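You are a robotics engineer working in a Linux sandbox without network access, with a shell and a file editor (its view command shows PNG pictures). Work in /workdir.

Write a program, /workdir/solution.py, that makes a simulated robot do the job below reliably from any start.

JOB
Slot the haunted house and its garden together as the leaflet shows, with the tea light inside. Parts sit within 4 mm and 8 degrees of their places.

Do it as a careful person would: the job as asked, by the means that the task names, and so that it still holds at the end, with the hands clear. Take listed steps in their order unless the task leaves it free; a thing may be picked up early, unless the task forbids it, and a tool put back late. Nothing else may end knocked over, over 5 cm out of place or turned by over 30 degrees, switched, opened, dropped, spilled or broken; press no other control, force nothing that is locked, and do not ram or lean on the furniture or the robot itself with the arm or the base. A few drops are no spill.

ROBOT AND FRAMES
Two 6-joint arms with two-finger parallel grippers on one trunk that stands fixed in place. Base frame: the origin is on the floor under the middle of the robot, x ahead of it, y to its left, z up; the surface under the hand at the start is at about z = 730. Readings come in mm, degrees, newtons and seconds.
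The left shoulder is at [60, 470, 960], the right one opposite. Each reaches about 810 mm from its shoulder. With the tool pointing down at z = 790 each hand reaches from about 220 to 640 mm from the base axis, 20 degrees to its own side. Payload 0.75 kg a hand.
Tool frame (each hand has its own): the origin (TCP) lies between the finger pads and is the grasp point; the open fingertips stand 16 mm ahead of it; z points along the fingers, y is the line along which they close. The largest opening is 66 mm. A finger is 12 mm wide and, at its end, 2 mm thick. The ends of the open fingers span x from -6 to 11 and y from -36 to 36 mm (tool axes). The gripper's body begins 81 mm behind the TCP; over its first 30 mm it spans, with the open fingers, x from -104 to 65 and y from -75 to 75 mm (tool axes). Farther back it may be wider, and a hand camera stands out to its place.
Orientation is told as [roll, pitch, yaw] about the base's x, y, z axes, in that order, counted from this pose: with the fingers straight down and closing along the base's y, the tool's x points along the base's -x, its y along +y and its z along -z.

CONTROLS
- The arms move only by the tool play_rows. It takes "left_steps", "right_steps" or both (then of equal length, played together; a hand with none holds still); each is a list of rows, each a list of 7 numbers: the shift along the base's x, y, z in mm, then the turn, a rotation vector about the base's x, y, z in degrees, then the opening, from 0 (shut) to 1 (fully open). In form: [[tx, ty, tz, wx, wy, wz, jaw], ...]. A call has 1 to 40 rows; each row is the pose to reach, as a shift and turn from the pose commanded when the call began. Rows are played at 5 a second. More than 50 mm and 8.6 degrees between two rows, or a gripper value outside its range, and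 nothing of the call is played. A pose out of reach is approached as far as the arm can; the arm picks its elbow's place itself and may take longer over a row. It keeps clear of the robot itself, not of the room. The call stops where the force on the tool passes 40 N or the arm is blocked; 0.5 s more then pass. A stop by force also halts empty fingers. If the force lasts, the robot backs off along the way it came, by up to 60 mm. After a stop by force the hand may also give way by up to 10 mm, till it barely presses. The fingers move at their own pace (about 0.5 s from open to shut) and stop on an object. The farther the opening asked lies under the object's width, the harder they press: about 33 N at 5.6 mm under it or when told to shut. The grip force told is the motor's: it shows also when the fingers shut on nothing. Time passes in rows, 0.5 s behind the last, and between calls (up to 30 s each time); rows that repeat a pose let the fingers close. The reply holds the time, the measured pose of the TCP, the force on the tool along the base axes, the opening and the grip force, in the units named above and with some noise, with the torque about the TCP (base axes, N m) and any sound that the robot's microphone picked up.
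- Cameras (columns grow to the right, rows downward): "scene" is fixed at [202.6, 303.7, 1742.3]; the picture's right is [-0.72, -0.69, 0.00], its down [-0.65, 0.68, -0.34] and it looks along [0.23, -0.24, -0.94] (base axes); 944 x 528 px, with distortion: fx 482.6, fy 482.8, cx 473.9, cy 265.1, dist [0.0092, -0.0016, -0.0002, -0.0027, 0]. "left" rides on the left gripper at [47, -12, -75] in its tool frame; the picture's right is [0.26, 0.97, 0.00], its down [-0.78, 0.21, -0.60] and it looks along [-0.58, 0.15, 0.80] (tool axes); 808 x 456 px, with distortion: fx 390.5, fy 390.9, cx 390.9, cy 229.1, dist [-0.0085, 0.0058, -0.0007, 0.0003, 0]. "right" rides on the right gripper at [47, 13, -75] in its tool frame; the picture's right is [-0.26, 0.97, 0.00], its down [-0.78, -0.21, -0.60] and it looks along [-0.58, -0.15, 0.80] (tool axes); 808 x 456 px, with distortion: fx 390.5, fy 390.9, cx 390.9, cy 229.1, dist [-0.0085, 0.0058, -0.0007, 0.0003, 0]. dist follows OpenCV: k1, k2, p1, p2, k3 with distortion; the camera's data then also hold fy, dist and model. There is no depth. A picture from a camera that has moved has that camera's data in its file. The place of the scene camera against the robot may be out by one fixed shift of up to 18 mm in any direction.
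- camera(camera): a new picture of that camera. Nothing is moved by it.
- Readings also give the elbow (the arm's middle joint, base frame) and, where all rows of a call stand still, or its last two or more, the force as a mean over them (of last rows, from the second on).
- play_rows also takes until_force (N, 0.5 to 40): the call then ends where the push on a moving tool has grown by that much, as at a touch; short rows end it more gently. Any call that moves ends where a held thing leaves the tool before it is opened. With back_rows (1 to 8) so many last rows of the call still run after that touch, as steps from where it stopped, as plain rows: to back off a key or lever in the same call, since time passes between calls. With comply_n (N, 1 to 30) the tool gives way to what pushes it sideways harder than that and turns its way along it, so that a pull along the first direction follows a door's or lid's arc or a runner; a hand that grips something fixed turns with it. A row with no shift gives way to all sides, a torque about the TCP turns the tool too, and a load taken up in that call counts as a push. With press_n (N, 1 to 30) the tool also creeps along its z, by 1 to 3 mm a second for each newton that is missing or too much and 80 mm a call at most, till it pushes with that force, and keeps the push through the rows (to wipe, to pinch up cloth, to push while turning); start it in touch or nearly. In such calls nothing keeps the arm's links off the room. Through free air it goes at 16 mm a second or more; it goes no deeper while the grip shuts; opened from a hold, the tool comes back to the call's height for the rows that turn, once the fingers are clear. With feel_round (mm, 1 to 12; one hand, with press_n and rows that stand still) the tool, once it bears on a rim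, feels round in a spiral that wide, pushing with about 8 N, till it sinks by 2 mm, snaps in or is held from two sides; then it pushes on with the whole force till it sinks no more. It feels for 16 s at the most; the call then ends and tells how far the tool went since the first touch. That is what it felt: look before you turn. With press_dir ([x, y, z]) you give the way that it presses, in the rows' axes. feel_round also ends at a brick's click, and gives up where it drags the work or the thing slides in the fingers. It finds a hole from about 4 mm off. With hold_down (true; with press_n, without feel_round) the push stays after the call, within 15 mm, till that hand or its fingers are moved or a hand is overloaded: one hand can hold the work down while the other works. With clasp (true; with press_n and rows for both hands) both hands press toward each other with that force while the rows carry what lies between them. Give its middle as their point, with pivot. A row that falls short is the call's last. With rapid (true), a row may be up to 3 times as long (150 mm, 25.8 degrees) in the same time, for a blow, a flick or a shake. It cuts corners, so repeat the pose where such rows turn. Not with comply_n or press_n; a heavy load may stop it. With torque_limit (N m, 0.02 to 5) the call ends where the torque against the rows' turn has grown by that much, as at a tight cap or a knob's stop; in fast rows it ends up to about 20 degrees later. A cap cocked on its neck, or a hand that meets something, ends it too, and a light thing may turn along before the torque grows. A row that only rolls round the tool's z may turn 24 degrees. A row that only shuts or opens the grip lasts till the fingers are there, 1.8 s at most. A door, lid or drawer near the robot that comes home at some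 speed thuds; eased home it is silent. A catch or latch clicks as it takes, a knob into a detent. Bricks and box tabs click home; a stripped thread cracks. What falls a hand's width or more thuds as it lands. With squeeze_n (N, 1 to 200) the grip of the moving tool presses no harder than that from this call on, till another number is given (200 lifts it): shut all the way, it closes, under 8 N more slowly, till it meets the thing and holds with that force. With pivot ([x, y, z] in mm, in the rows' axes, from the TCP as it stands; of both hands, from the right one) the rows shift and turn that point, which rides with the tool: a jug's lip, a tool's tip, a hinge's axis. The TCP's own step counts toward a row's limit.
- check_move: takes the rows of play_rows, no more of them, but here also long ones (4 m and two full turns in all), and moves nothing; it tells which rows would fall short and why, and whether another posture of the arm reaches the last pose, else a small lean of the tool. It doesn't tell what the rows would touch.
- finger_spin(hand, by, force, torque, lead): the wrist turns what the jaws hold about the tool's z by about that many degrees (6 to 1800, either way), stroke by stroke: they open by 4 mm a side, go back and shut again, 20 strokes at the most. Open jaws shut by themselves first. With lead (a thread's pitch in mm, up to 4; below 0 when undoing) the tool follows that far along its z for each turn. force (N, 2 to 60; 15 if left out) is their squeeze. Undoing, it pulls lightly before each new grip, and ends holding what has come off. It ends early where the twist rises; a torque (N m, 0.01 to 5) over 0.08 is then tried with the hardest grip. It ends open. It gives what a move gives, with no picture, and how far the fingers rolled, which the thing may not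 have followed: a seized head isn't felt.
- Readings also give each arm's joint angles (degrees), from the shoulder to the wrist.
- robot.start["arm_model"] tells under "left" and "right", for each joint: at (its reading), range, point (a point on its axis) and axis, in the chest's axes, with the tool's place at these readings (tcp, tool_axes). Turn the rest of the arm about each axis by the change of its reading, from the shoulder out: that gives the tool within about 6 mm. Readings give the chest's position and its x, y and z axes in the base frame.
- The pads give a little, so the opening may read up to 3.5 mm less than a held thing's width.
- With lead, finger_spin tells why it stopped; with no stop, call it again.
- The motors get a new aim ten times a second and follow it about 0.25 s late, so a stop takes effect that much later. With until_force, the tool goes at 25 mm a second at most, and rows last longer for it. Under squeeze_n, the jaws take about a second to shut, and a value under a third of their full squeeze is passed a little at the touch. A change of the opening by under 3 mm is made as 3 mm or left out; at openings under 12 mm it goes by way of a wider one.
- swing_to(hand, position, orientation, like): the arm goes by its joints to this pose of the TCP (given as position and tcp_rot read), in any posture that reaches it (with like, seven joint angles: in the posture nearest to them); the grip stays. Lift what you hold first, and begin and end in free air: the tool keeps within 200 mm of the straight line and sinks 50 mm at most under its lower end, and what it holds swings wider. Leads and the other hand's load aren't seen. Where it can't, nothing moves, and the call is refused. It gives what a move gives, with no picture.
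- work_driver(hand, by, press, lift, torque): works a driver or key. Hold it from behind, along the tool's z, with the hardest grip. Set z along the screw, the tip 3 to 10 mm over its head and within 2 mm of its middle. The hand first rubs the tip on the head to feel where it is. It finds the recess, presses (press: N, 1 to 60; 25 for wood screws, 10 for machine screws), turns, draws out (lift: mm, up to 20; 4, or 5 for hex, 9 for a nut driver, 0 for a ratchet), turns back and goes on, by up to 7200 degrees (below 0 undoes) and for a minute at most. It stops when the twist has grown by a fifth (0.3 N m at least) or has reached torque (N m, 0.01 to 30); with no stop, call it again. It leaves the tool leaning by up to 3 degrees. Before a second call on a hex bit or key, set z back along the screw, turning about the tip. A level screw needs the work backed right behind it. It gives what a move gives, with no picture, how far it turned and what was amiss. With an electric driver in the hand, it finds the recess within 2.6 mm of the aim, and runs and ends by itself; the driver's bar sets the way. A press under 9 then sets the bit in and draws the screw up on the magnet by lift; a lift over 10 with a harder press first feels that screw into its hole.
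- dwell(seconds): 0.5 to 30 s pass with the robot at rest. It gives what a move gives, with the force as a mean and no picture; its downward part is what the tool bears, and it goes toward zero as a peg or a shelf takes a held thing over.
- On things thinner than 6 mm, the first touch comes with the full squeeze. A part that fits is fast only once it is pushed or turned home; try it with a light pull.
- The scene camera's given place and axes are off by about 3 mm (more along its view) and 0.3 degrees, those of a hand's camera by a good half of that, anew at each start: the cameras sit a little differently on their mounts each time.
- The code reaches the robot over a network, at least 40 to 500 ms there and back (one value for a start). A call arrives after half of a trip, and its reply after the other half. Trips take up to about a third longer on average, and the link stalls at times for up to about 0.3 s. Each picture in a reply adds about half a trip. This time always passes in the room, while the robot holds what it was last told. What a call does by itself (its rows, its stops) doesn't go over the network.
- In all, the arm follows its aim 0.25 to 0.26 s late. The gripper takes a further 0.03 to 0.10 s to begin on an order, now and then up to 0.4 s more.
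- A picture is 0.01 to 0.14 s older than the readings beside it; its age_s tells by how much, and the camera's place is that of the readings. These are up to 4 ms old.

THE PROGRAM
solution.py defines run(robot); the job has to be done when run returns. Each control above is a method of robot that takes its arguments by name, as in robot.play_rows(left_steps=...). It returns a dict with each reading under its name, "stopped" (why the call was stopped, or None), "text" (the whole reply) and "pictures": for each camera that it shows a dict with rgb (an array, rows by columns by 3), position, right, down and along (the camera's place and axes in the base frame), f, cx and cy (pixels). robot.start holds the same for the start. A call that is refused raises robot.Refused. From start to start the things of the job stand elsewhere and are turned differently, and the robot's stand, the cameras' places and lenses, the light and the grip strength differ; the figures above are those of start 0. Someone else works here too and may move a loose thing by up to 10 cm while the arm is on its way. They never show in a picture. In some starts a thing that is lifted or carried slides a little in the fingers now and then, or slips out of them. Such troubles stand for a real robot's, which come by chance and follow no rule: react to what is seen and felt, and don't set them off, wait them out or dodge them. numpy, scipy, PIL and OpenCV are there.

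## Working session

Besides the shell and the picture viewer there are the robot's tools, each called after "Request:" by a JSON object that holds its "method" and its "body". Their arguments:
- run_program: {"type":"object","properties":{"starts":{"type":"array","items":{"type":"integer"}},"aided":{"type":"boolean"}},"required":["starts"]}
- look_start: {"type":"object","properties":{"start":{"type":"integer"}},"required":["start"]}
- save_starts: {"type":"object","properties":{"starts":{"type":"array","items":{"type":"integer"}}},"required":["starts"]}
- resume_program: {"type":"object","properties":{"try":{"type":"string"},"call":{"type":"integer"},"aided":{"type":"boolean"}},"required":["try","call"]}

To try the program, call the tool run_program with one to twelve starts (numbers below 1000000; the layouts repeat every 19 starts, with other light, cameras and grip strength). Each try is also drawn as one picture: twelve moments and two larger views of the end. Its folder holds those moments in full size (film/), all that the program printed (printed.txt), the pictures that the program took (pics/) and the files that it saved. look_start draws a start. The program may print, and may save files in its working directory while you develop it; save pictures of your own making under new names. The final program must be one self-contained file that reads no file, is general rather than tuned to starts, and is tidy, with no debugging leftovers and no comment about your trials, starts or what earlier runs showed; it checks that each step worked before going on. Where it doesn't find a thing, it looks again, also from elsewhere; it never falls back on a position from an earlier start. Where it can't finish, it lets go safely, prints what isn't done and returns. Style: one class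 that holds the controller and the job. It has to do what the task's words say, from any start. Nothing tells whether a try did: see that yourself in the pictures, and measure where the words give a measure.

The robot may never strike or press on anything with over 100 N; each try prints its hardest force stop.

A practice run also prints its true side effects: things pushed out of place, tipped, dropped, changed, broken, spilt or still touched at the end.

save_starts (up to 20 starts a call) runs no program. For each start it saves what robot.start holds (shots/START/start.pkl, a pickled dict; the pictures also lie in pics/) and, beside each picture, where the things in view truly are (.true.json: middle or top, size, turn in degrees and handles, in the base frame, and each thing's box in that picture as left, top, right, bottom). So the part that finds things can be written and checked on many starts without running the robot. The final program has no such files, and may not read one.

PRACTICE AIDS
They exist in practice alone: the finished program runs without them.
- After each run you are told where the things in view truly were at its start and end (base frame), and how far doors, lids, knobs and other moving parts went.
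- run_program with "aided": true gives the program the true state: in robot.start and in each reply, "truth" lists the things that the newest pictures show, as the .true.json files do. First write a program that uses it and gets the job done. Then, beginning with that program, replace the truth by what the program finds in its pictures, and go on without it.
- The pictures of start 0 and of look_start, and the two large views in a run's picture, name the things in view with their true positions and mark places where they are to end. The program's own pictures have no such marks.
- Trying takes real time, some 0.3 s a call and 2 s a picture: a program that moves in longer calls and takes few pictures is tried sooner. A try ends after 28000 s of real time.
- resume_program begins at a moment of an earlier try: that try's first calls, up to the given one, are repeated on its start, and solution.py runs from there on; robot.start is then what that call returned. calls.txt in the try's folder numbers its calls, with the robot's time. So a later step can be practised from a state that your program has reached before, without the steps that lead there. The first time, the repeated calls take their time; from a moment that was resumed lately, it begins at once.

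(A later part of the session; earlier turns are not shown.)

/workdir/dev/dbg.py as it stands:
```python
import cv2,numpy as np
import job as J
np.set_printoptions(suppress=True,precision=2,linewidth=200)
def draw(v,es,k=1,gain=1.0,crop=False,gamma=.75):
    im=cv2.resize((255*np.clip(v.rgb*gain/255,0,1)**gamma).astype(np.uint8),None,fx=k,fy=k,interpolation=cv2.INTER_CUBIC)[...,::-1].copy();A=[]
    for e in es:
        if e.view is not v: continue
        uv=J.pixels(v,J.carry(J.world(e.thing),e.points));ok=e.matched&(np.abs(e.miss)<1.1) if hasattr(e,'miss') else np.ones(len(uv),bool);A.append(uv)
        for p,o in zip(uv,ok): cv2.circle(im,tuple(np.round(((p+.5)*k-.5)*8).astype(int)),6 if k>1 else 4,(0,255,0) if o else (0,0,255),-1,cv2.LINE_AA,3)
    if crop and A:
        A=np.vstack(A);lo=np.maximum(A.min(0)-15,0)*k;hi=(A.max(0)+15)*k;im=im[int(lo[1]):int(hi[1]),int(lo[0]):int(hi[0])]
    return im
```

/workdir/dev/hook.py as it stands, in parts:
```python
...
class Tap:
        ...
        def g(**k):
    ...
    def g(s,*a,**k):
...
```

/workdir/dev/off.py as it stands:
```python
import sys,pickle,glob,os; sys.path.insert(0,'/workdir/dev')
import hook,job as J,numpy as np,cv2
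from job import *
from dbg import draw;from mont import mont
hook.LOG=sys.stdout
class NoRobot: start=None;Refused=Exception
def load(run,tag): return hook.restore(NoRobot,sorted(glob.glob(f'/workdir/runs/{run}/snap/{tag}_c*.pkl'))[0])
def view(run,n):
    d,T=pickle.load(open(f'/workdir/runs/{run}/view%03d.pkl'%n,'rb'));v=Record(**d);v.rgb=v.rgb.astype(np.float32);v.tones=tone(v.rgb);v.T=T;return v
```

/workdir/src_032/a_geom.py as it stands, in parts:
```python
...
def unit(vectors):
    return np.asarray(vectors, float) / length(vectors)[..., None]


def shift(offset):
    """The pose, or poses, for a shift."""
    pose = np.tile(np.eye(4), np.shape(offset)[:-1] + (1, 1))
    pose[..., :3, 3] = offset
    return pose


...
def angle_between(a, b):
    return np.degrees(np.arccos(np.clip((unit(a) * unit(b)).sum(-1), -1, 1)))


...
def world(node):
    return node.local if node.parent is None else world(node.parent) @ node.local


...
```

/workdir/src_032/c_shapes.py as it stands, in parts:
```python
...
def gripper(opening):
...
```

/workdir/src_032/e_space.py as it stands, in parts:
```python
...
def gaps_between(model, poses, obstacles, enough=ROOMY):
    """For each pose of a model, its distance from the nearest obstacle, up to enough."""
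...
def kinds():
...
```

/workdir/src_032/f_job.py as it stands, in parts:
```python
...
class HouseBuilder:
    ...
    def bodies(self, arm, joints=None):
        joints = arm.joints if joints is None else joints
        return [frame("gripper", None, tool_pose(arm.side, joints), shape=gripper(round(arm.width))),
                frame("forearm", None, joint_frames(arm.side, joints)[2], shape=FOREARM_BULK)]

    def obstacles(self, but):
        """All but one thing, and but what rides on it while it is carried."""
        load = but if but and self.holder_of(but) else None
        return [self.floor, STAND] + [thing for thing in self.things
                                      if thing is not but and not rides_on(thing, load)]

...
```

```bash
cd /workdir; cat dev/drive.py dev/hook.py; cat dev/sum.sh dev/tr.sh
```

```text
import hook,job as J,time,json,traceback
def run(robot):
    C=json.load(open('/workdir/dev/conf.json'));hook.KEEP=C.get('keep',False);hook.MAXFAIL=C.get('maxfail',4);hook.DROP=C.get('drop',0)
    if C.get('exp'):
        import importlib;importlib.import_module(C['exp'][0]).install(*C['exp'][1:])
    try:
        if C.get('resume'):
            b=hook.restore(robot,'/workdir/runs/'+C['resume'])
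            for a in b.arms: a.angles=[0]*7
            if 'left_position' in robot.start: b.note(robot.start)
            b.get_ready=lambda:True
        else: b=J.HouseBuilder(hook.Tap(robot))
        b.run()
    except hook.Enough as e: print('FAIL',e)
    hook.snapshot(b,'end')
    print(len(b.set_parts),'set',hook.STATE['clock'],'cpu',round(time.process_time()))
"""Development wrapper: logs, overlays, snapshots."""
import os
os.environ.setdefault('OMP_NUM_THREADS','1');os.environ.setdefault('OPENBLAS_NUM_THREADS','1')
import sys,time,pickle,functools,traceback,cv2,numpy as np
cv2.setNumThreads(1)
import job as J
from dbg import draw
LOG=None;T0=time.time();STATE=dict(calls=0,clock=0,pic=0,n=0,depth=0)
def log(*a):
    global LOG
    LOG=LOG or open('trace.txt','w')
    print('%6.0f c%d'%(STATE['clock'],STATE['calls']),' '*STATE['depth'],*a,file=LOG,flush=True)
J.log=log
class Tap:
    def __init__(s,r): s.r=r;s.start=r.start;s.Refused=r.Refused
    def __getattr__(s,n):
        f=getattr(s.r,n)
        def g(**k):
            STATE['calls']+=1
            try:o=f(**k)
            except s.r.Refused as e: log('REFUSED',n,e);raise
            STATE['clock']=o.get('clock',STATE['clock']);STATE['last']=o if n!='camera' else STATE.get('last')
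            odd={k:v for k,v in o.items() if v and not k.startswith(('left_','right_','chest','text','truth','stops so far','clock','pictures','left joints','right joints'))}
            if odd: log('ODD',n,str(odd)[:160])
            if n=='camera' and STATE.get('sought'):
                tr=[(t['name'],t['centre'],t.get('yaw'),t.get('tilt')) for t in o.get('truth',[]) if any(w in t['name'] for w in STATE['sought'].split()[:1])]
                if tr!=STATE.get('tr') and tr: log('TRUTH',tr);STATE['tr']=tr
            return o
        return g
def wrap(name,after=None,enter=False):
    f=getattr(J.HouseBuilder,name,None)
    if f is None: return
    @functools.wraps(f)
    def g(s,*a,**k):
        if enter: log('>',name,*[getattr(x,'side',None) or getattr(x,'name','') for x in a if isinstance(x,J.Record)]);STATE['depth']+=1
        try: r=f(s,*a,**k)
        except RuntimeError as e:
            if enter and not getattr(e,'told',0): log('!',name,e);e.told=1
            raise
        except Exception as e:
            if not getattr(e,'told',0): log('!BUG',traceback.format_exc());e.told=1
            raise
        finally:
            if enter: STATE['depth']-=1
        if after: after(s,r,*a,**k)
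        return r
    setattr(J.HouseBuilder,name,g)
def after_look(s,v,arm):
    STATE['pic']+=1;v.n=STATE['pic'];v.call=STATE['calls']
    if KEEP or STATE.get('sought'): pickle.dump((dict(vars(v),rgb=v.rgb.astype(np.float16),tones=None),[(t.name,J.world(t)) for t in s.things]),open('view%03d.pkl'%v.n,'wb'))
_fit=J.fit
def fit(*a,**k):
    r=_fit(*a,**k);STATE['fit']=r;r.moved=[(n.name,n.local) for n,_ in a[3]]
    if STATE.get('measuring'): r.images=[draw(v,r.edges,1) for v in a[0]]
    return r
J.fit=fit
_measure=J.HouseBuilder.measure
def measure(s,views,needed,around=(),*a,**k):
    targets=list({id(t):t for x in (*needed,*around) for t in(x,J.root_of(x)) if hasattr(t,'shape')}.values())
    before=[J.world(t) for t in targets];STATE['measuring']=True
    try: r=_measure(s,views,needed,around,*a,**k)
    finally: STATE['measuring']=False
    f=STATE['fit'];STATE['n']+=1;os.makedirs('ov',exist_ok=True);cv2.imwrite('ov/%03d.jpg'%STATE['n'],np.hstack(f.images))
    log('M%d'%STATE['n'],'ok' if r else 'BAD',[v.n for v in views],'%d/%.2f'%J.agreement(f,None),*['| %s %s %s'%(t.name,' '.join('%d/%.2f'%J.agreement(f,t,v) for v in views),J.step_of(J.inverse(b)@J.world(t)).round(1)) for t,b in zip(targets,before)])
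    return r
J.HouseBuilder.measure=measure
wrap('look',after_look)
wrap('recognise',lambda s,r,t,views,*a,**k: r>.25 and log('R',t.name,[v.n for v in views],'%.2f'%r,J.step_of(J.world(t)).round(1)))
def after_follow(s,r,arm,path,*a,**k):
    o=STATE['last'];log('f',arm.side[0],len(path),'miss',(J.world(arm.hand)[:3,3]-J.tool_pose(arm.side,path[-1])[:3,3]).round(1),(arm.joints-path[-1]).round(2),'q',arm.joints.round().astype(int),'F',o[arm.side+'_force'],'w',arm.width)
wrap('follow',after_follow)
wrap('carry_through',lambda s,r,arm,goal,poses: log('at',J.step_of(J.inverse(goal)@J.world(arm.held)).round(1),'aim',J.step_of(poses[-1]).round(1)))
for n in 'wiggle peck stand_down true_up nest work_down get_ready place_base find_base calibrate survey read_rack park aim_at advance lift seat hand_over set_part let_go seek keep_track find_in_hand check_work inspect grip drag recover put_down'.split(): wrap(n,enter=True)
def after_plan(s,r,part,task):
    g=r.start.style.grasps[r.index];st=r.start.style
    log('PLAN',part.name,r.start.arm.side,r.way,'%.1f'%r.cost,'pinch %d'%st.width if st.pinch else '','tcp %s dir %s'%(g[:3,3].round(),g[:3,2].round(2)))
wrap('plan',after_plan)
wrap('offset_from',lambda s,r,*a,**k: log('OFF',a[0].name,r.round(2)))
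wrap('watch',lambda s,r,arm,*a,**k: log('grip',arm.side,J.step_of(J.inverse(J.PADS)@arm.grip.local).round(2)))
KEEP=False
def snapshot(b,tag):
    d={k:v for k,v in vars(b).items() if k not in('robot','kinds','get_ready')};os.makedirs('snap',exist_ok=True)
    kept=[(t,t.kind,t.shape) for t in b.things]
    for t,_,_ in kept: t.kind=t.shape=None
    pickle.dump((d,{k:STATE[k] for k in('calls','pic','n')}),open('snap/%s_c%d.pkl'%(tag,STATE['calls']),'wb'))
    for t,t.kind,t.shape in kept: pass
def restore(robot,path):
    d,st=pickle.load(open(path,'rb'));b=J.HouseBuilder.__new__(J.HouseBuilder);vars(b).update(d);b.robot=Tap(robot);STATE.update(st)
    b.kinds=J.kinds();STATE['clock']=getattr(robot,'start',None) and robot.start.get('clock',0) or 0
    for t in b.things:
        t.kind=b.kinds[t.name];t.shape=t.kind.shape;t.home=getattr(t,'home',J.world(t))
    return b
def listing(b):
    for t in b.things: log('T',t.name,J.step_of(J.world(t)).round(1))

class Enough(BaseException): pass
MAXFAIL=4
def before(name,act):
    f=getattr(J.HouseBuilder,name)
    def g(s,*a,**k): act(s,*a,**k);return f(s,*a,**k)
    setattr(J.HouseBuilder,name,g)
def b_set(s,task): STATE['fails']=0;snapshot(s,'t%02d'%task.number);log('TASK',task.number,task.name,'cpu %.0f'%time.process_time())
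def b_rec(s,task):
    STATE['fails']=STATE.get('fails',0)+1;snapshot(s,'r%02d'%task.number)
    if STATE['fails']>=MAXFAIL: raise Enough('too many mishaps')
before('set_part',b_set);before('recover',b_rec);before('survey',lambda s:snapshot(s,'cal'));before('assemble',listing);before('check_work',lambda s:snapshot(s,'chk'))
def after_fp(s,r,arm,goal):
    if r is None:
        obs=s.obstacles(arm.held)+s.bodies(arm.other);ends=np.array([arm.joints,goal])
        log('NOPATH',arm.side,arm.joints.round(),goal.round(),[(o.name,g.round(1)) for o in obs for g in [s.clearance(arm,ends,[o],25)] if g.min()<20])
        STATE['np']=STATE.get('np',0)+1;s.np_goal=(arm.side,goal);snapshot(s,'np%d'%STATE['np'])
wrap('find_path',after_fp)
before('travel',lambda s,arm,*goals:[log('UNREACH',arm.side,g.round(),J.joint_room(g).round()) for g in goals if not J.joint_room(g)>-4])

DROP=0;RNG=np.random.default_rng()
_follow=J.HouseBuilder.follow
def follow(s,arm,path,touching=False):
    part=arm.held
    if DROP and part and not touching and len(path)>9 and not getattr(part,'tossed',0) and arm.other.held is not part:
        part.tossed=1
        if RNG.random()<DROP:
            k=RNG.integers(3,len(path)-3);_follow(s,arm,path[:k]);log('DROP',part.name,k,len(path),J.step_of(J.world(part)).round())
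            arm.opening=min(66,round(arm.width)+8);_follow(s,arm,path[k:k+2]);arm.opening=0;s.send(arm,[arm.command]);raise RuntimeError('staged drop')
    return _follow(s,arm,path,touching)
J.HouseBuilder.follow=follow
_seek=J.HouseBuilder.seek
def seek(s,thing,reach):
    STATE['sought']=thing.name;STATE['tr']=None;snapshot(s,'seek')
    try: r=_seek(s,thing,reach if not DROP else 150)
    finally: STATE['sought']=None
    log('SEEK',thing.name,r,J.step_of(J.world(thing)).round(1),'normal',J.world(thing)[2,:3].round(2));return r
J.HouseBuilder.seek=seek
_set=J.HouseBuilder.set_part
NEEDS={3:(1,2),4:(1,2),5:(1,2),6:(5,),8:(7,),10:(9,)}
def set_part(s,task):
    if not DROP: return _set(s,task)
    if any(n not in s.set_parts for n in NEEDS.get(task.number,())): return log('SKIP',task.name)
    try: _set(s,task)
    except (Enough,RuntimeError) as e:
        log('GAVEUP',task.name,e);print('GAVEUP',task.name)
        for a in s.arms:
            if a.held:
                try: s.put_down(a)
                except Exception as e: raise Enough('put_down %s'%e)
    if task.number==16 and len(s.set_parts)<17: raise Enough('end')
J.HouseBuilder.set_part=set_part
#!/bin/bash
# sum.sh NNN : mishaps per run
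for d in /workdir/runs/$1_*; do echo "== $(basename $d) $(tail -1 $d/trace.txt | cut -c1-7) $(grep -c '> nest' $d/trace.txt)n $(grep -c ' BAD ' $d/trace.txt)bad $(grep -c '> hand_over' $d/trace.txt)h"; sed 's/  */ /g' $d/trace.txt | grep -a ' ! \|!BUG\|ODD\|SEEK\|GAVEUP\|NOPATH\|UNREACH\|REFUSED' | cut -c1-${W:-130} | head -${N:-8}; done
#!/bin/bash
# tr.sh RUN from-pattern [to-pattern] : condensed trace
sed 's/  */ /g;s/\[ /[/g;s/ \]/]/g;s/^ [0-9]* //' /workdir/runs/$1/trace.txt | sed -n "/$2/,${3:+/}${3:-\$}${3:+/}p" | grep -v "${HIDE:- f [lr] \|> aim_at\|> inspect\|> let_go\|> grip\|> park\|> work_down\|^ File\| OFF \| grip [lr]}" | cut -c1-${W:-170}
```

```bash
cd /workdir; sed -n 1,60p src/b_arm.py; cat > /tmp/r.py <<'E'
import sys; sys.path.insert(0,'/workdir/dev')
from off import *
np.set_printoptions(linewidth=200,suppress=True)
hook.log=lambda *a:None
k=kinds()['roof'].styles[0]
print(len(k.grasps))
import collections
print(collections.Counter((tuple(g[:3,1].round()),round((g@np.array([2.5,0,8,1]))[2])) for g in k.grasps))
E
python3 /tmp/r.py; grep -a "PLAN roof" runs/032_*/trace.txt | cut -c1-150 | awk '{$2="";$3="";print}' | head -40
```

```text
# ---------------------------------------------------------------------- arms

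MIRROR = {"left": -1, "right": 1}
TOOL_DOWN = np.diag([-1.0, 1.0, -1.0, 1.0])
UPPER_ARM, FOREARM, WRIST_TO_TOOL = np.array([59.55, 0, 300]), 300.0, 199.8
JOINT_LOW = np.array([-100, -90, 24, -165, 14, -168])
JOINT_HIGH = np.array([120, 66, 165, 165, 118, 168])
# (joint that carries it, kg, place in that joint's frame)
MASSES = [(1, 0.8, (39, 0, 195)), (2, 0.75, (0, 0, 165)), (5, 0.75, (-20, 0, 95))]
SAG, LOAD_STICTION = np.array([[0, 0.15, 0.18, 0.4, 0, 0], [0, 0.1, 0.12, 0, 0, 0]])
STICTION = np.array([0.1, 0.15, 0.15, 0.22, 0.3, 0.2])
FULL_OPENING, FINGERTIP = 66.0, 16.0


def shoulder(side):
    return np.array([60.0, -470.0 * MIRROR[side], 960.0])


def joint_axes(side):
    roll = MIRROR[side] * Z
    return roll, Y, Y, roll, Y, roll


def joint_frames(side, joints):
    offsets = shoulder(side), 0 * Z, UPPER_ARM, FOREARM * Z, 0 * Z, 0 * Z
    frames, pose = [], np.eye(4)
    for offset, axis, angle in zip(offsets, joint_axes(side), np.moveaxis(joints, -1, 0)):
        pose = pose @ shift(offset) @ turn(axis, angle)
        frames.append(pose)
    return frames


def tool_pose(side, joints):
    return joint_frames(side, joints)[-1] @ shift(WRIST_TO_TOOL * Z)


def joints_for(side, poses):
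    """The joint angles for tool poses, elbow up; NaN where out of reach."""
    wrist = poses[..., :3, 3] - WRIST_TO_TOOL * poses[..., :3, 2] - shoulder(side)
    span, upper = length(wrist), length(UPPER_ARM)
    crook = np.degrees(np.arctan2(UPPER_ARM[0], UPPER_ARM[2]))
    with np.errstate(invalid="ignore"):
        bend = np.arccos((span ** 2 - upper ** 2 - FOREARM ** 2) / (2 * upper * FOREARM))
        rise = np.arccos((span ** 2 + upper ** 2 - FOREARM ** 2) / (2 * upper * span))
    waist, elbow = heading(wrist), np.degrees(bend) + crook
    lift = angle_between(wrist, Z) - np.degrees(rise) - crook
    rest = turn(Y, -lift - elbow) @ turn(Z, -waist) @ poses
    twist, pitch = heading(rest[..., :3, 2]), angle_between(rest[..., :3, 2], Z)
    roll = heading(rest[..., 2, :2] * (-1, 1))
    sign = MIRROR[side]
    return np.stack([sign * waist, lift, elbow, sign * twist, pitch, sign * roll], axis=-1)


def joint_room(joints):
    """How far the joints are from their nearest limit; below zero beyond it."""
    room = np.minimum(joints - JOINT_LOW, JOINT_HIGH - joints).min(-1)
    short_of_forearm = 95 + 1.2 * np.maximum(0, 150 - np.abs(joints[..., 5])) - joints[..., 4]
    return np.nan_to_num(np.minimum(room, short_of_forearm), nan=-99.0)


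132
Counter({((np.float64(-1.0), np.float64(0.0), np.float64(0.0)), 78): 36, ((np.float64(-1.0), np.float64(0.0), np.float64(0.0)), 74): 34, ((np.float64(-1.0), np.float64(0.0), np.float64(0.0)), 70): 32, ((np.float64(-1.0), np.float64(0.0), np.float64(0.0)), 66): 30})
runs/032_start100/trace.txt:   PLAN roof left straight 2.7 tcp [ 0. 7. 71.] dir [-0. -0.57 -0.82]
runs/032_start101/trace.txt:   PLAN roof left stopover 9.3 tcp [ 0. 4. 73.] dir [-0. -0.26 -0.97]
runs/032_start101/trace.txt:   PLAN roof right straight 0.0 tcp [ 0. 2. 74.] dir [ 0. 0.09 -1. ]
runs/032_start101/trace.txt:   PLAN roof left straight inf tcp [ 0. 2. 74.] dir [ 0. 0. -1.]
runs/032_start101/trace.txt:   PLAN roof left straight inf tcp [ 0. 2. 74.] dir [ 0. 0. -1.]
runs/032_start101/trace.txt:   PLAN roof left straight inf tcp [ 0. 2. 74.] dir [ 0. 0. -1.]
runs/032_start101/trace.txt:   PLAN roof left straight inf tcp [ 0. 2. 74.] dir [ 0. 0. -1.]
runs/032_start102/trace.txt:   PLAN roof left straight 0.7 tcp [ 0. 5. 73.] dir [-0. -0.34 -0.94]
runs/032_start103/trace.txt:   PLAN roof left straight 0.4 tcp [ 0. 5. 73.] dir [-0. -0.34 -0.94]
runs/032_start104/trace.txt:   PLAN roof left straight 1.0 tcp [ 0. 6. 72.] dir [-0. -0.5 -0.87]
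runs/032_start106/trace.txt:   PLAN roof left straight inf tcp [ 0. 2. 74.] dir [ 0. 0. -1.]
runs/032_start106/trace.txt:   PLAN roof left straight inf tcp [ 0. 2. 74.] dir [ 0. 0. -1.]
runs/032_start106/trace.txt:   PLAN roof left stopover 11.9 tcp [-0. -0. 74.] dir [ 0. 0.34 -0.94]
runs/032_start106/trace.txt:   PLAN roof right straight 1.2 tcp [ 0. 4. 73.] dir [-0. -0.26 -0.97]
runs/032_start107/trace.txt:   PLAN roof left straight 0.1 tcp [ 0. 4. 73.] dir [-0. -0.17 -0.98]
runs/032_start96/trace.txt:   PLAN roof left straight 0.2 tcp [ 0. 4. 73.] dir [-0. -0.26 -0.97]
runs/032_start96/trace.txt:   PLAN roof left straight inf tcp [ 0. 2. 74.] dir [ 0. 0. -1.]
runs/032_start96/trace.txt:   PLAN roof left straight inf tcp [ 0. 2. 74.] dir [ 0. 0. -1.]
runs/032_start96/trace.txt:   PLAN roof left straight inf tcp [ 0. 2. 74.] dir [ 0. 0. -1.]
runs/032_start96/trace.txt:   PLAN roof left straight inf tcp [ 0. 2. 74.] dir [ 0. 0. -1.]
runs/032_start97/trace.txt:   PLAN roof left stopover 26.0 tcp [ 0. 8. 81.] dir [-0. -0.82 -0.57]
runs/032_start97/trace.txt:   PLAN roof right straight 0.4 tcp [-0. -0. 74.] dir [ 0. 0.34 -0.94]
runs/032_start98/trace.txt:   PLAN roof left straight 0.2 tcp [ 0. 4. 73.] dir [-0. -0.26 -0.97]
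runs/032_start99/trace.txt:   PLAN roof left straight 1.3 tcp [ 0. 6. 72.] dir [-0. -0.42 -0.91]
```

```bash
cd /workdir; W=220 HIDE='^ File\| OFF ' dev/tr.sh 032_start105 "> place_base" "TASK 1" | head -40; for s in 96 97 98 99 100 101 102 103 104 106 107; do echo "-- $s"; W=170 HIDE=' f [lr] \|aim_at\|OFF\|> ' dev/tr.sh 032_start$s "> place_base" "TASK 1" | head -8; done
```

```text
c91 > place_base
c91 > drag base
c91 > keep_track base
c91 > inspect base
c91 > aim_at left base
c92 > park right
c93 f r 18 miss [-1.1 1.4 -0.7] [0.48 -0.03 0.16 -0.23 -0.09 0.39] q [26 -11 106 0 85 26] F [3.0, 2.8, 0.9] w 65.9
c94 f l 10 miss [-0.4 0.6 0.7] [-0.07 -0.05 -0.04 0.09 0.27 0.01] q [33 33 71 13 71 -37] F [3.0, -1.7, -2.2] w 65.9
c95 M20 ok [33] 1068/0.97 | base 1023/0.97 [-0.2 0.4 -0. 0.1 -0. -0.2]
c95 > grip left base 
c99 f l 23 miss [-2.4 0.6 -4.1] [0.05 0.31 0.08 0.29 0.28 -0.25] q [34 47 74 -20 40 -135] F [-1.4, 0.5, -0.7] w 45.9
c100 M21 ok [34] 384/0.95 | base 363/0.95 [0.2 -1.1 -0.2 -0.1 -0.1 -0.]
c102 f l 11 miss [1.5 -1.8 2.5] [-0.02 -0.15 -0.16 0.32 -0.29 -0.12] q [34 49 74 -21 36 -133] F [-1.2, 1.4, 0.1] w 45.9
c104 f l 11 miss [1.4 0.1 0.1] [-0.12 0.1 -0.17 0.16 -0.17 1.85] q [31 47 80 -15 29 -149] F [6.1, -3.7, -2.2] w 16.3
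c105 M22 BAD [35] 37/0.15 | base 34/0.15 [0. 0. 0. -0. 0. 0.]
c105 > let_go left
c106 f l 2 miss [0.6 1.2 0.3] [-0.17 -0.06 0.05 0.19 -0.02 1.36] q [31 46 80 -14 29 -147] F [-1.6, 0.4, 0.0] w 15.9
c108 f l 9 miss [0.5 -0.3 -1.4] [0.03 0.3 -0.31 -0.11 0.14 0.12] q [32 43 82 -14 32 -149] F [4.6, -2.4, -2.8] w 45.9
c108 > keep_track base
c108 > inspect base
c108 > aim_at left base
c110 f l 13 miss [-1.3 -0.5 -1.4] [0.08 0.06 0.16 0.2 -0.02 -0.12] q [29 20 98 15 36 -122] F [4.2, -2.7, -1.1] w 65.9
c111 M23 ok [36] 581/0.54 | base 536/0.52 [7.5 23.4 0.1 0.1 0.2 8.8]
c111 TASK 1 window wall cpu 34
-- 96
c85 TASK 1 window wall cpu 45
-- 97
c108 M22 ok [40] 1173/0.96 | base 1125/0.96 [-1.3 0.2 -1.6 -0.1 0.1 0.1]
c113 M23 ok [41] 355/0.95 | base 342/0.95 [0.2 -1.2 -0.7 -0.2 -0.1 -0.2]
c118 M24 ok [42] 165/0.95 | base 161/0.95 [0.6 -3.1 0.2 0.1 0.1 -1.4]
c120 M25 ok [43] 167/0.94 | base 165/0.94 [-2.4 -4. 0.4 -0.1 0. -2.1]
c125 M26 ok [44] 1171/0.95 | base 1126/0.95 [0.2 1.3 -0.4 0.2 0. 0.1]
c125 TASK 1 window wall cpu 32
-- 98
c93 M20 ok [35] 1287/0.96 | base 1239/0.96 [-1.2 -0.3 0.6 -0.3 -0.4 -0.1]
c98 M21 ok [36] 326/0.96 | base 315/0.96 [-0.5 -1. -1.4 -0.1 0.2 -0.]
c102 M22 ok [37] 156/0.94 | base 153/0.94 [1.8 4.2 -0.7 -0. 0.1 1.7]
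c104 M23 ok [38] 157/0.95 | base 154/0.95 [0.9 6.2 0.1 -0. -0. 2.3]
c110 M24 ok [39] 1177/0.96 | base 1130/0.96 [1. 1.1 1.7 0.2 -0.2 -0.1]
c110 TASK 1 window wall cpu 55
-- 99
c84 M20 ok [33] 1126/0.96 | base 1082/0.96 [0.4 -0.2 -0.4 0.1 -0. -0.]
c88 M21 ok [34] 366/0.96 | base 344/0.96 [-1.5 -1.2 -0.1 -0.3 -0. 0.]
c92 M22 ok [35] 187/0.95 | base 177/0.95 [0.3 -0. -0.5 -0. 0.1 -0.]
c94 M23 ok [36] 187/0.95 | base 177/0.95 [-0.4 0.6 -0. 0. 0.1 0.]
c100 M24 ok [37] 1109/0.96 | base 1067/0.96 [2.1 1. 0.5 0.2 -0.2 -0.]
c100 TASK 1 window wall cpu 47
-- 100
c101 M20 ok [39] 1218/0.96 | base 1170/0.96 [-3.3 2.5 -1.3 0.2 0.4 0.6]
c105 M21 ok [40] 338/0.97 | base 322/0.97 [0.4 -0.6 0.8 0.2 -0.3 -0.2]
c109 M22 ok [41] 165/0.92 | base 158/0.95 [0.5 0.5 0.8 -0.1 -0.1 0.2]
c111 M23 ok [42] 166/0.92 | base 158/0.95 [-1.2 -1. 0.2 -0. -0.1 -0.1]
c118 M24 ok [43] 1171/0.96 | base 1123/0.96 [-1.3 0.8 -1.4 -0.1 0.5 0.2]
c118 TASK 1 window wall cpu 63
-- 101
c88 M20 ok [32] 1122/0.96 | base 1074/0.96 [-0.1 -0.3 -0.5 -0.1 -0.2 -0.1]
c94 M21 ok [33] 350/0.96 | base 338/0.96 [0.3 0.1 0.5 0. 0.1 0.1]
c98 M22 ok [34] 163/0.95 | base 160/0.95 [1.6 -0.1 -0.3 0.1 -0.1 -0.3]
c100 M23 ok [35] 165/0.95 | base 162/0.95 [0.8 1.2 0.1 -0. -0. 0.1]
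c108 M24 ok [36] 1169/0.96 | base 1124/0.96 [0.1 -0.3 -0.2 -0.1 0.1 0.2]
c108 TASK 1 window wall cpu 33
-- 102
c89 M20 ok [35] 1200/0.96 | base 1152/0.96 [0.5 -1.9 1.8 -0.3 -0.1 0.2]
c92 M21 ok [36] 501/0.96 | base 465/0.96 [-0. 0.3 -0.6 0.1 0.1 0.]
c96 M22 ok [37] 302/0.92 | base 288/0.91 [-1. -0.2 -0. -0. 0. -0.4]
c98 M23 ok [38] 308/0.92 | base 294/0.92 [0.4 -1.4 0.1 0.1 0. -0.3]
c104 M24 ok [39] 1112/0.96 | base 1067/0.96 [0.4 -0.7 0.6 0. -0.1 -0.]
c104 TASK 1 window wall cpu 51
-- 103
c83 M20 ok [32] 1123/0.96 | base 1078/0.96 [0.9 0.7 -0.6 0.3 -0.1 -0.3]
c88 M21 ok [33] 279/0.96 | base 279/0.96 [-0.5 -0.6 0.7 0.3 0.1 -0.2]
c92 M22 ok [34] 178/0.96 | base 178/0.96 [-0.1 -0.1 -0.4 0. -0. -0.]
c94 M23 ok [35] 177/0.97 | base 177/0.97 [0.7 1. 0. 0. -0. -0.]
c101 M24 ok [36] 1175/0.96 | base 1131/0.96 [0.3 0.5 -0.1 -0.3 -0. 0.2]
c101 TASK 1 window wall cpu 48
-- 104
c92 M20 ok [35] 1182/0.96 | base 1135/0.96 [0.3 -0.3 0.3 0.2 0.1 -0.]
c97 M21 ok [36] 281/0.95 | base 281/0.95 [-0.6 -0.7 0.3 -0.2 -0.1 -0.1]
c101 M22 ok [37] 148/0.95 | base 148/0.95 [-0.1 0.1 -0.3 0. 0. -0.1]
c103 M23 ok [38] 148/0.95 | base 148/0.95 [-0.8 -1.2 0.4 0.1 0. 0.]
c110 M24 ok [39] 1153/0.94 | base 1108/0.94 [0.8 0.1 -0.8 -0. -0.1 0.2]
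c110 TASK 1 window wall cpu 59
-- 106
c91 M20 ok [33] 1150/0.96 | base 1105/0.96 [1. -0.1 0.5 -0.2 -0.2 -0.1]
c96 M21 ok [34] 328/0.93 | base 319/0.93 [-0. -0.4 0.3 -0. 0. 0.1]
c100 M22 ok [35] 200/0.95 | base 194/0.95 [2.4 3.2 -0.5 0. 0. 1.1]
c102 M23 ok [36] 199/0.95 | base 192/0.95 [4.2 7.2 -0.3 0. 0.1 2.8]
c107 M24 ok [37] 1138/0.96 | base 1093/0.96 [1.1 -1.4 0.2 0. -0.1 -0.3]
c107 TASK 1 window wall cpu 33
-- 107
c88 M21 ok [34] 1170/0.96 | base 1125/0.96 [0.7 -0.3 -1.2 -0.1 -0.1 0.1]
c92 M22 ok [35] 313/0.96 | base 303/0.96 [-0.3 0.1 0.1 -0. 0. -0.]
c96 M23 ok [36] 155/0.95 | base 152/0.95 [1.2 3.7 0.3 -0. -0. 1.6]
c98 M24 ok [37] 156/0.95 | base 152/0.95 [0.7 4.5 -0.3 0. 0.1 1.4]
c104 M25 ok [38] 1102/0.96 | base 1054/0.96 [0.6 -2.8 -0.2 -0. 0. -0.5]
c104 TASK 1 window wall cpu 49
```

```bash
cd /workdir; grep -a -n "NOPATH" runs/032_*/trace.txt | sed 's/  */ /g' | cut -c1-260; W=200 HIDE='^ File\| OFF ' dev/tr.sh 032_start101 "TASK 3" "TASK 4" | grep -a -B22 -A6 -m1 NOPATH
```

```text
runs/032_start101/trace.txt:308: 440 c179 NOPATH left [48. 19. 90. 34. 35. 80.] [ 26. -11. 106. -0. 85. 26.] [('side wall', array([ 5.8, 25. ])), ('gripper', array([10.6, 25. ]))]
runs/032_start101/trace.txt:309: 440 c179 NOPATH right [ 65. 18. 90. -43. 46. 15.] [ 50. 44. 57. -10. 67. 40.] [('window wall', array([25., 2.])), ('door wall', array([25. , 2.4])), ('gripper', array([5.2, 3.6]))]
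runs/032_start101/trace.txt:414: 572 c236 NOPATH right [ 65. 9. 79. -30. 48. -13.] [41. 36. 71. -5. 65. 31.] [('window wall', array([25. , 3.8])), ('door wall', array([25. , 3.8])), ('gripper', array([ 4.2, 25. ]))]
runs/032_start101/trace.txt:1078: 1513 c602 NOPATH right [ 62. 6. 86. -28. 55. -22.] [ 16. 28. 118. 63. 52. -136.] [('base', array([25. , 11.5])), ('gripper', array([ 5.4, 25. ]))]
runs/032_start101/trace.txt:1080: 1513 c602 NOPATH left [ 60. 16. 77. -9. 37. 138.] [ 26. -11. 106. -0. 85. 26.] [('fence', array([ 6.1, 25. ])), ('gripper', array([ 8.5, 25. ]))]
runs/032_start101/trace.txt:1081: 1513 c602 NOPATH right [ 62. 6. 86. -28. 55. -22.] [ 16. 28. 118. 63. 52. -136.] [('base', array([25. , 11.5])), ('gripper', array([ 5.4, 25. ]))]
runs/032_start102/trace.txt:895: 1221 c483 NOPATH left [ 56. 0. 102. -19. 39. -28.] [ 31. 42. 82. 37. 46. -84.] [('base', array([25. , 11.5])), ('gripper', array([ 6.2, 25. ]))]
runs/032_start104/trace.txt:332: 526 c194 NOPATH right [ 68. 25. 71. -18. 39. -16.] [ 44. 56. 34. 7. 83. -41.] [('window wall', array([25. , 3.8])), ('door wall', array([25. , 4.1])), ('gripper', array([ 3.7, 25. ]))]
runs/032_start99/trace.txt:375: 529 c207 NOPATH left [ 57. 13. 77. 2. 44. 133.] [ 26. -11. 106. -0. 85. 26.] [('side wall', array([ 6.2, 25. ])), ('gripper', array([12., 25.]))]
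runs/032_start99/trace.txt:376: 529 c207 NOPATH right [ 61. 10. 75. -18. 65. -27.] [49. 48. 49. -6. 76. 36.] [('window wall', array([25. , 3.4])), ('door wall', array([25. , 3.4])), ('gripper', array([5.6, 1.8]))]
runs/032_start99/trace.txt:960: 1342 c515 NOPATH right [ 56. 51. 61. 24. 53. 119.] [ 26. -11. 106. 0. 85. 26.] [('bat', array([ 5.8, 25. ])), ('ghost', array([ 1.6, 25. ])), ('cap', array([12.7, 25. ])), ('roof', array([10.5, 25. ]))]
runs/032_start99/trace.txt:961: 1342 c515 NOPATH left [ 16. 23. 110. -1. 47. 108.] [ 60. 39. 82. 0. 59. -16.] [('base', array([25. , 11.5])), ('rack', array([19.7, 25. ])), ('gripper', array([ 25. , -13.2])), ('forearm', array([25. , -0.5]))]
c165 > lift left rack
c166 f l 30 miss [-1.5 0.8 -1.7] [-0.04 -0.07 0.48 0.04 -0.3 -0.06] q [4 41 89 54 61 62] F [3.2, -0.4, -3.0] w 2.3
c167 M39 ok [55] 130/0.89 | rack 45/0.87 [-0.6 0.2 -0.2 0. -0.1 0.1]
c167 > hand_over left
c167 > park right
c168 f r 14 miss [2.1 -0.1 -0.2] [-0.21 0.27 -0.23 0.02 -0.15 -0.05] q [26 -11 106 0 85 26] F [-0.8, 0.3, -2.5] w 66.0
c169 f l 20 miss [-1.3 -0.8 -1.3] [0.21 0.07 0.08 -0.24 -0.15 0.46] q [48 19 89 35 34 79] F [0.3, -0.2, 0.9] w 2.3
c169 > find_in_hand left
c169 > aim_at right side wall
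c170 f r 14 miss [-0.7 -0.1 2.4] [0.01 -0.17 -0.17 0.07 0.23 0.21] q [33 16 75 38 86 -15] F [-4.6, -1.9, -1.0] w 66.0
c171 M40 ok [56] 259/0.97 | side wall 259/0.97 [2.2 -0.2 -2.8 0.5 -2.8 -0.1]
c171 > grip right side wall 
c173 f r 21 miss [-0.4 -1. -0.1] [0.17 -0.09 0.28 -0.63 0.14 0.65] q [68 13 91 -42 51 15] F [0.0, 0.8, 2.5] w 19.1
c174 M41 ok [57] 90/0.74 | side wall 90/0.74 [-0.4 -0. 0.1 -0.3 -0.1 -0.1]
c175 f r 11 miss [0.7 -1.1 -0.2] [-0.21 -0.13 0.17 0.25 -0.2 -0.43] q [65 17 90 -42 47 15] F [-2.6, -3.8, 0.0] w 19.1
c176 > let_go left
c177 f l 2 miss [0.2 0.1 0.] [0.06 -0.04 0.04 -0.34 -0.16 0.4] q [48 19 90 35 34 79] F [-0.1, 1.4, 0.3] w 2.3
c179 f l 3 miss [-0.1 0.8 -2.1] [-0.04 0.15 -0.02 -0.31 0.28 0.26] q [48 19 90 34 35 80] F [2.4, -1.9, -1.9] w 19.1
c179 > advance side wall side wall
c179 PLAN side wall right straight 0.6 tcp [9. 0. 59.] dir [0.26 0. -0.97]
c179 > seat right side wall
c179 > park left
c179 NOPATH left [48. 19. 90. 34. 35. 80.] [26. -11. 106. -0. 85. 26.] [('side wall', array([5.8, 25.])), ('gripper', array([10.6, 25.]))]
c179 NOPATH right [65. 18. 90. -43. 46. 15.] [50. 44. 57. -10. 67. 40.] [('window wall', array([25., 2.])), ('door wall', array([25. , 2.4])), ('gripper', array([5.2, 3.6]))]
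c179 ! seat the right arm finds no free way
c179 > recover side wall
c179 > let_go left
c180 f l 2 miss [0.2 0.2 3.1] [-0.01 -0.3 -0.02 -0.07 -0.02 -0.05] q [48 18 90 34 35 80] F [-1.6, 0.5, 0.6] w 19.1
c182 f l 4 miss [-0.1 0.8 0.1] [-0.04 -0.14 0.17 -0.01 -0.04 -0.3] q [48 17 90 34 35 80] F [3.9, -3.3, -1.0] w 35.2
```

```bash
cd /workdir; cat > /tmp/w.py <<'E'
import sys; sys.path.insert(0,'/workdir/dev')
from off import *
np.set_printoptions(linewidth=200,suppress=True,precision=1)
hook.log=lambda *a:None
for run,tag in (('032_start101','np1'),('032_start101','np3'),('032_start101','np5'),('032_start102','np1'),('032_start104','np1'),('032_start99','np1'),('032_start99','np3')):
    b=load(run,tag);print('==',run,tag,b.np_goal[0],[(a.side,a.held and a.held.name,a.width) for a in b.arms])
    arm=[a for a in b.arms if not a.held][0];hand=world(arm.hand)
    ways, lengths = unit([Z, Z - hand[:3, 2] * 1.01, -hand[:3, 2]]), np.arange(6, 80, 6)
    poses = (shift(ways[:, None] * lengths[:, None]) @ hand).reshape(-1, 4, 4)
    print('dir',hand[:3,2],'other dir',world(arm.other.hand)[:3,2], 'angle',angle_between(hand[:3,2],world(arm.other.hand)[:3,2]))
    for o in b.obstacles(None)+b.bodies(arm.other):
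        g=gaps_between(gripper(round(arm.width)),poses,[o],14).reshape(3,-1)
        if g.min()<14: print(o.name);print(g)
E
python3 /tmp/w.py
```

```text
== 032_start101 np1 left [('left', None, 19.1), ('right', 'side wall', 1.8)]
dir [ 0.2 -0.7 -0.7] other dir [ 0.7  0.2 -0.7] angle 62.916102659615994
side wall
[[ 4.8  1.6 -0.8 -0.8 -0.5  4.1  9.6 14.  14.  14.  14.  14.  14. ]
 [ 6.4  4.8  3.   1.2  0.8  5.7 11.1 14.  14.  14.  14.  14.  14. ]
 [ 5.8  6.   6.   6.1  7.  10.8 14.  14.  14.  14.  14.  14.  14. ]]
gripper
[[ 12.    7.9   3.6  -0.7  -5.   -9.3 -13.6 -17.9 -19.9 -16.6 -13.3 -10.   -6.7]
 [ 12.7   8.9   5.1   1.2  -2.6  -6.4  -9.1  -9.7 -11.9 -12.  -13.5 -10.8  -6.5]
 [ 13.7  11.    8.3   5.5   2.8   0.1  -1.6  -1.8  -2.1  -1.4  -1.7   1.9   7.3]]
== 032_start101 np3 right [('left', None, 19.1), ('right', 'side wall', 1.8)]
dir [ 0.5 -0.5 -0.7] other dir [ 0.6  0.5 -0.6] angle 55.32697782396831
side wall
[[ 5.3  1.5 -0.8 -0.8  2.   6.6 12.  14.  14.  14.  14.  14.  14. ]
 [ 6.9  5.1  3.2  1.2  1.   6.6 12.3 14.  14.  14.  14.  14.  14. ]
 [ 4.8  5.1  5.1  5.1  6.3 10.9 14.  14.  14.  14.  14.  14.  14. ]]
gripper
[[  1.8  -1.8  -5.4  -9.2 -12.9 -16.5 -20.3 -22.3 -18.6 -14.8 -11.1  -7.3  -3.6]
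 [  1.7  -2.   -5.9  -9.6 -13.4 -17.3 -18.3 -19.4 -20.8 -17.7 -21.6 -19.1 -14.9]
 [  2.2  -1.2  -4.7  -8.  -11.4 -14.8 -13.9 -15.1 -15.5 -14.7 -14.5  -9.6  -4.7]]
== 032_start101 np5 left [('left', None, 18.9), ('right', 'fence', 2.1)]
dir [ 0.5 -0.6 -0.6] other dir [ 0.6  0.3 -0.7] angle 54.44510311710439
fence
[[ 2.5 -0.8 -0.8  2.9  8.5 13.7 14.  14.  14.  14.  14.  14.  14. ]
 [ 4.2  2.2  0.4  5.2 10.8 14.  14.  14.  14.  14.  14.  14.  14. ]
 [ 6.2  6.2  6.5 10.  14.  14.  14.  14.  14.  14.  14.  14.  14. ]]
gripper
[[  6.    5.3   1.7   0.1  -2.   -6.5  -8.2 -11.5 -14.1 -10.4  -9.6  -5.9  -7. ]
 [  8.    6.    1.9  -2.5  -6.8 -11.2 -15.6 -20.  -24.3 -23.  -22.2 -22.9 -19.7]
 [  9.3   8.1   4.6   1.1  -2.4  -5.9  -9.4 -12.9 -13.1 -14.4 -13.6 -12.4 -14.3]]
== 032_start102 np1 left [('left', 'gravestone', 2.0), ('right', None, 19.2)]
dir [ 0.5  0.5 -0.7] other dir [ 0.5 -0.4 -0.7] angle 55.517966201133305
gravestone
[[ 4.   0.8 -0.8 -0.8  2.6  7.3 12.6 14.  14.  14.  14.  14.  14. ]
 [ 5.5  4.   2.2  0.6  5.3 10.7 14.  14.  14.  14.  14.  14.  14. ]
 [ 6.7  6.9  6.9  7.8 11.4 14.  14.  14.  14.  14.  14.  14.  14. ]]
gripper
[[  4.2   2.   -0.1  -2.7  -7.2 -11.2 -13.5 -17.4 -19.5 -16.2 -12.9  -9.6  -8.3]
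 [  4.3   0.1  -4.1  -8.4 -12.6 -16.5 -20.4 -23.2 -21.4 -21.4 -20.2 -20.3 -22.1]
 [  5.2   1.8  -1.6  -5.   -8.4 -11.8 -15.2 -17.  -17.7 -17.8 -16.8 -17.4 -13.7]]
== 032_start104 np1 right [('left', None, 19.4), ('right', 'side wall', 2.0)]
dir [ 0.4 -0.3 -0.8] other dir [ 0.4  0.6 -0.7] angle 54.748559144328524
side wall
[[ 1.3 -0.8 -0.8 -0.8  3.3  7.  12.1 14.  14.  14.  14.  14.  14. ]
 [ 2.8  1.5 -0.  -0.8  1.2  6.3 12.2 14.  14.  14.  14.  14.  14. ]
 [ 4.3  4.4  4.5  4.5  5.1  9.2 14.  14.  14.  14.  14.  14.  14. ]]
gripper
[[  2.   -2.1  -6.   -9.8 -13.2 -16.5 -19.9 -23.3 -20.6 -17.7 -14.9 -12.   -9.1]
 [  2.1  -1.8  -5.7  -9.5 -13.4 -17.3 -18.  -21.9 -20.9 -22.1 -21.8 -23.2 -18.9]
 [  2.5  -0.9  -4.4  -7.9 -11.3 -14.7 -18.2 -16.3 -17.6 -18.3 -17.  -16.2 -11.3]]
== 032_start99 np1 left [('left', None, 19.3), ('right', 'side wall', 1.8)]
dir [ 0.4 -0.6 -0.7] other dir [ 0.5  0.3 -0.8] angle 55.44037825886817
side wall
[[ 3.2  0.3 -1.  -0.8 -0.5  3.2  8.7 14.  14.  14.  14.  14.  14. ]
 [ 4.6  3.1  1.6  0.  -0.8  3.   8.  14.  14.  14.  14.  14.  14. ]
 [ 6.3  6.3  6.5  6.5  6.8  9.4 13.9 14.  14.  14.  14.  14.  14. ]]
gripper
[[ 10.3   5.4   0.6  -4.2  -9.1 -11.3 -13.6 -14.8 -19.3 -19.1 -16.2 -13.2 -10.2]
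 [ 10.7   6.2   1.8  -2.7  -7.1 -11.6 -16.1 -17.7 -21.  -21.6 -20.7 -23.  -23.3]
 [ 11.8   8.4   5.    1.6  -1.7  -5.1  -8.5  -9.6 -10.9 -10.4 -10.6 -10.7  -6.3]]
== 032_start99 np3 right [('left', 'fence', 1.8), ('right', None, 7.7)]
dir [-0.1  0.4 -0.9] other dir [-0.  0. -1.] angle 24.6238510039576
bat
[[ 0.8 -1.2 -1.2 -0.8  1.8  4.2  6.7  9.3 11.7 14.  14.  14.  14. ]
 [ 0.3 -1.2 -1.2 -1.2 -1.2 -1.2 -1.2 -0.8  4.2 10.5 14.  14.  14. ]
 [ 0.1 -1.2 -1.2 -1.2 -1.2 -1.2 -1.2 -0.8  5.2  5.   9.1 13.8 14. ]]
ghost
[[ 1.6  3.1  7.9 13.4 14.  14.  14.  14.  14.  14.  14.  14.  14. ]
 [ 1.6  3.7  9.  14.  14.  14.  14.  14.  14.  14.  14.  14.  14. ]
 [ 1.6  3.9  9.4 14.  14.  14.  14.  14.  14.  14.  14.  14.  14. ]]
roof
[[11.9 13.4 13.5 14.  14.  14.  14.  14.  14.  14.  14.  14.  14. ]
 [12.1 10.8 12.1 14.  14.  14.  14.  14.  14.  14.  14.  14.  14. ]
 [10.8 10.9 10.8 10.3 10.2 14.  14.  14.  14.  13.3 12.6 14.  14. ]]
```

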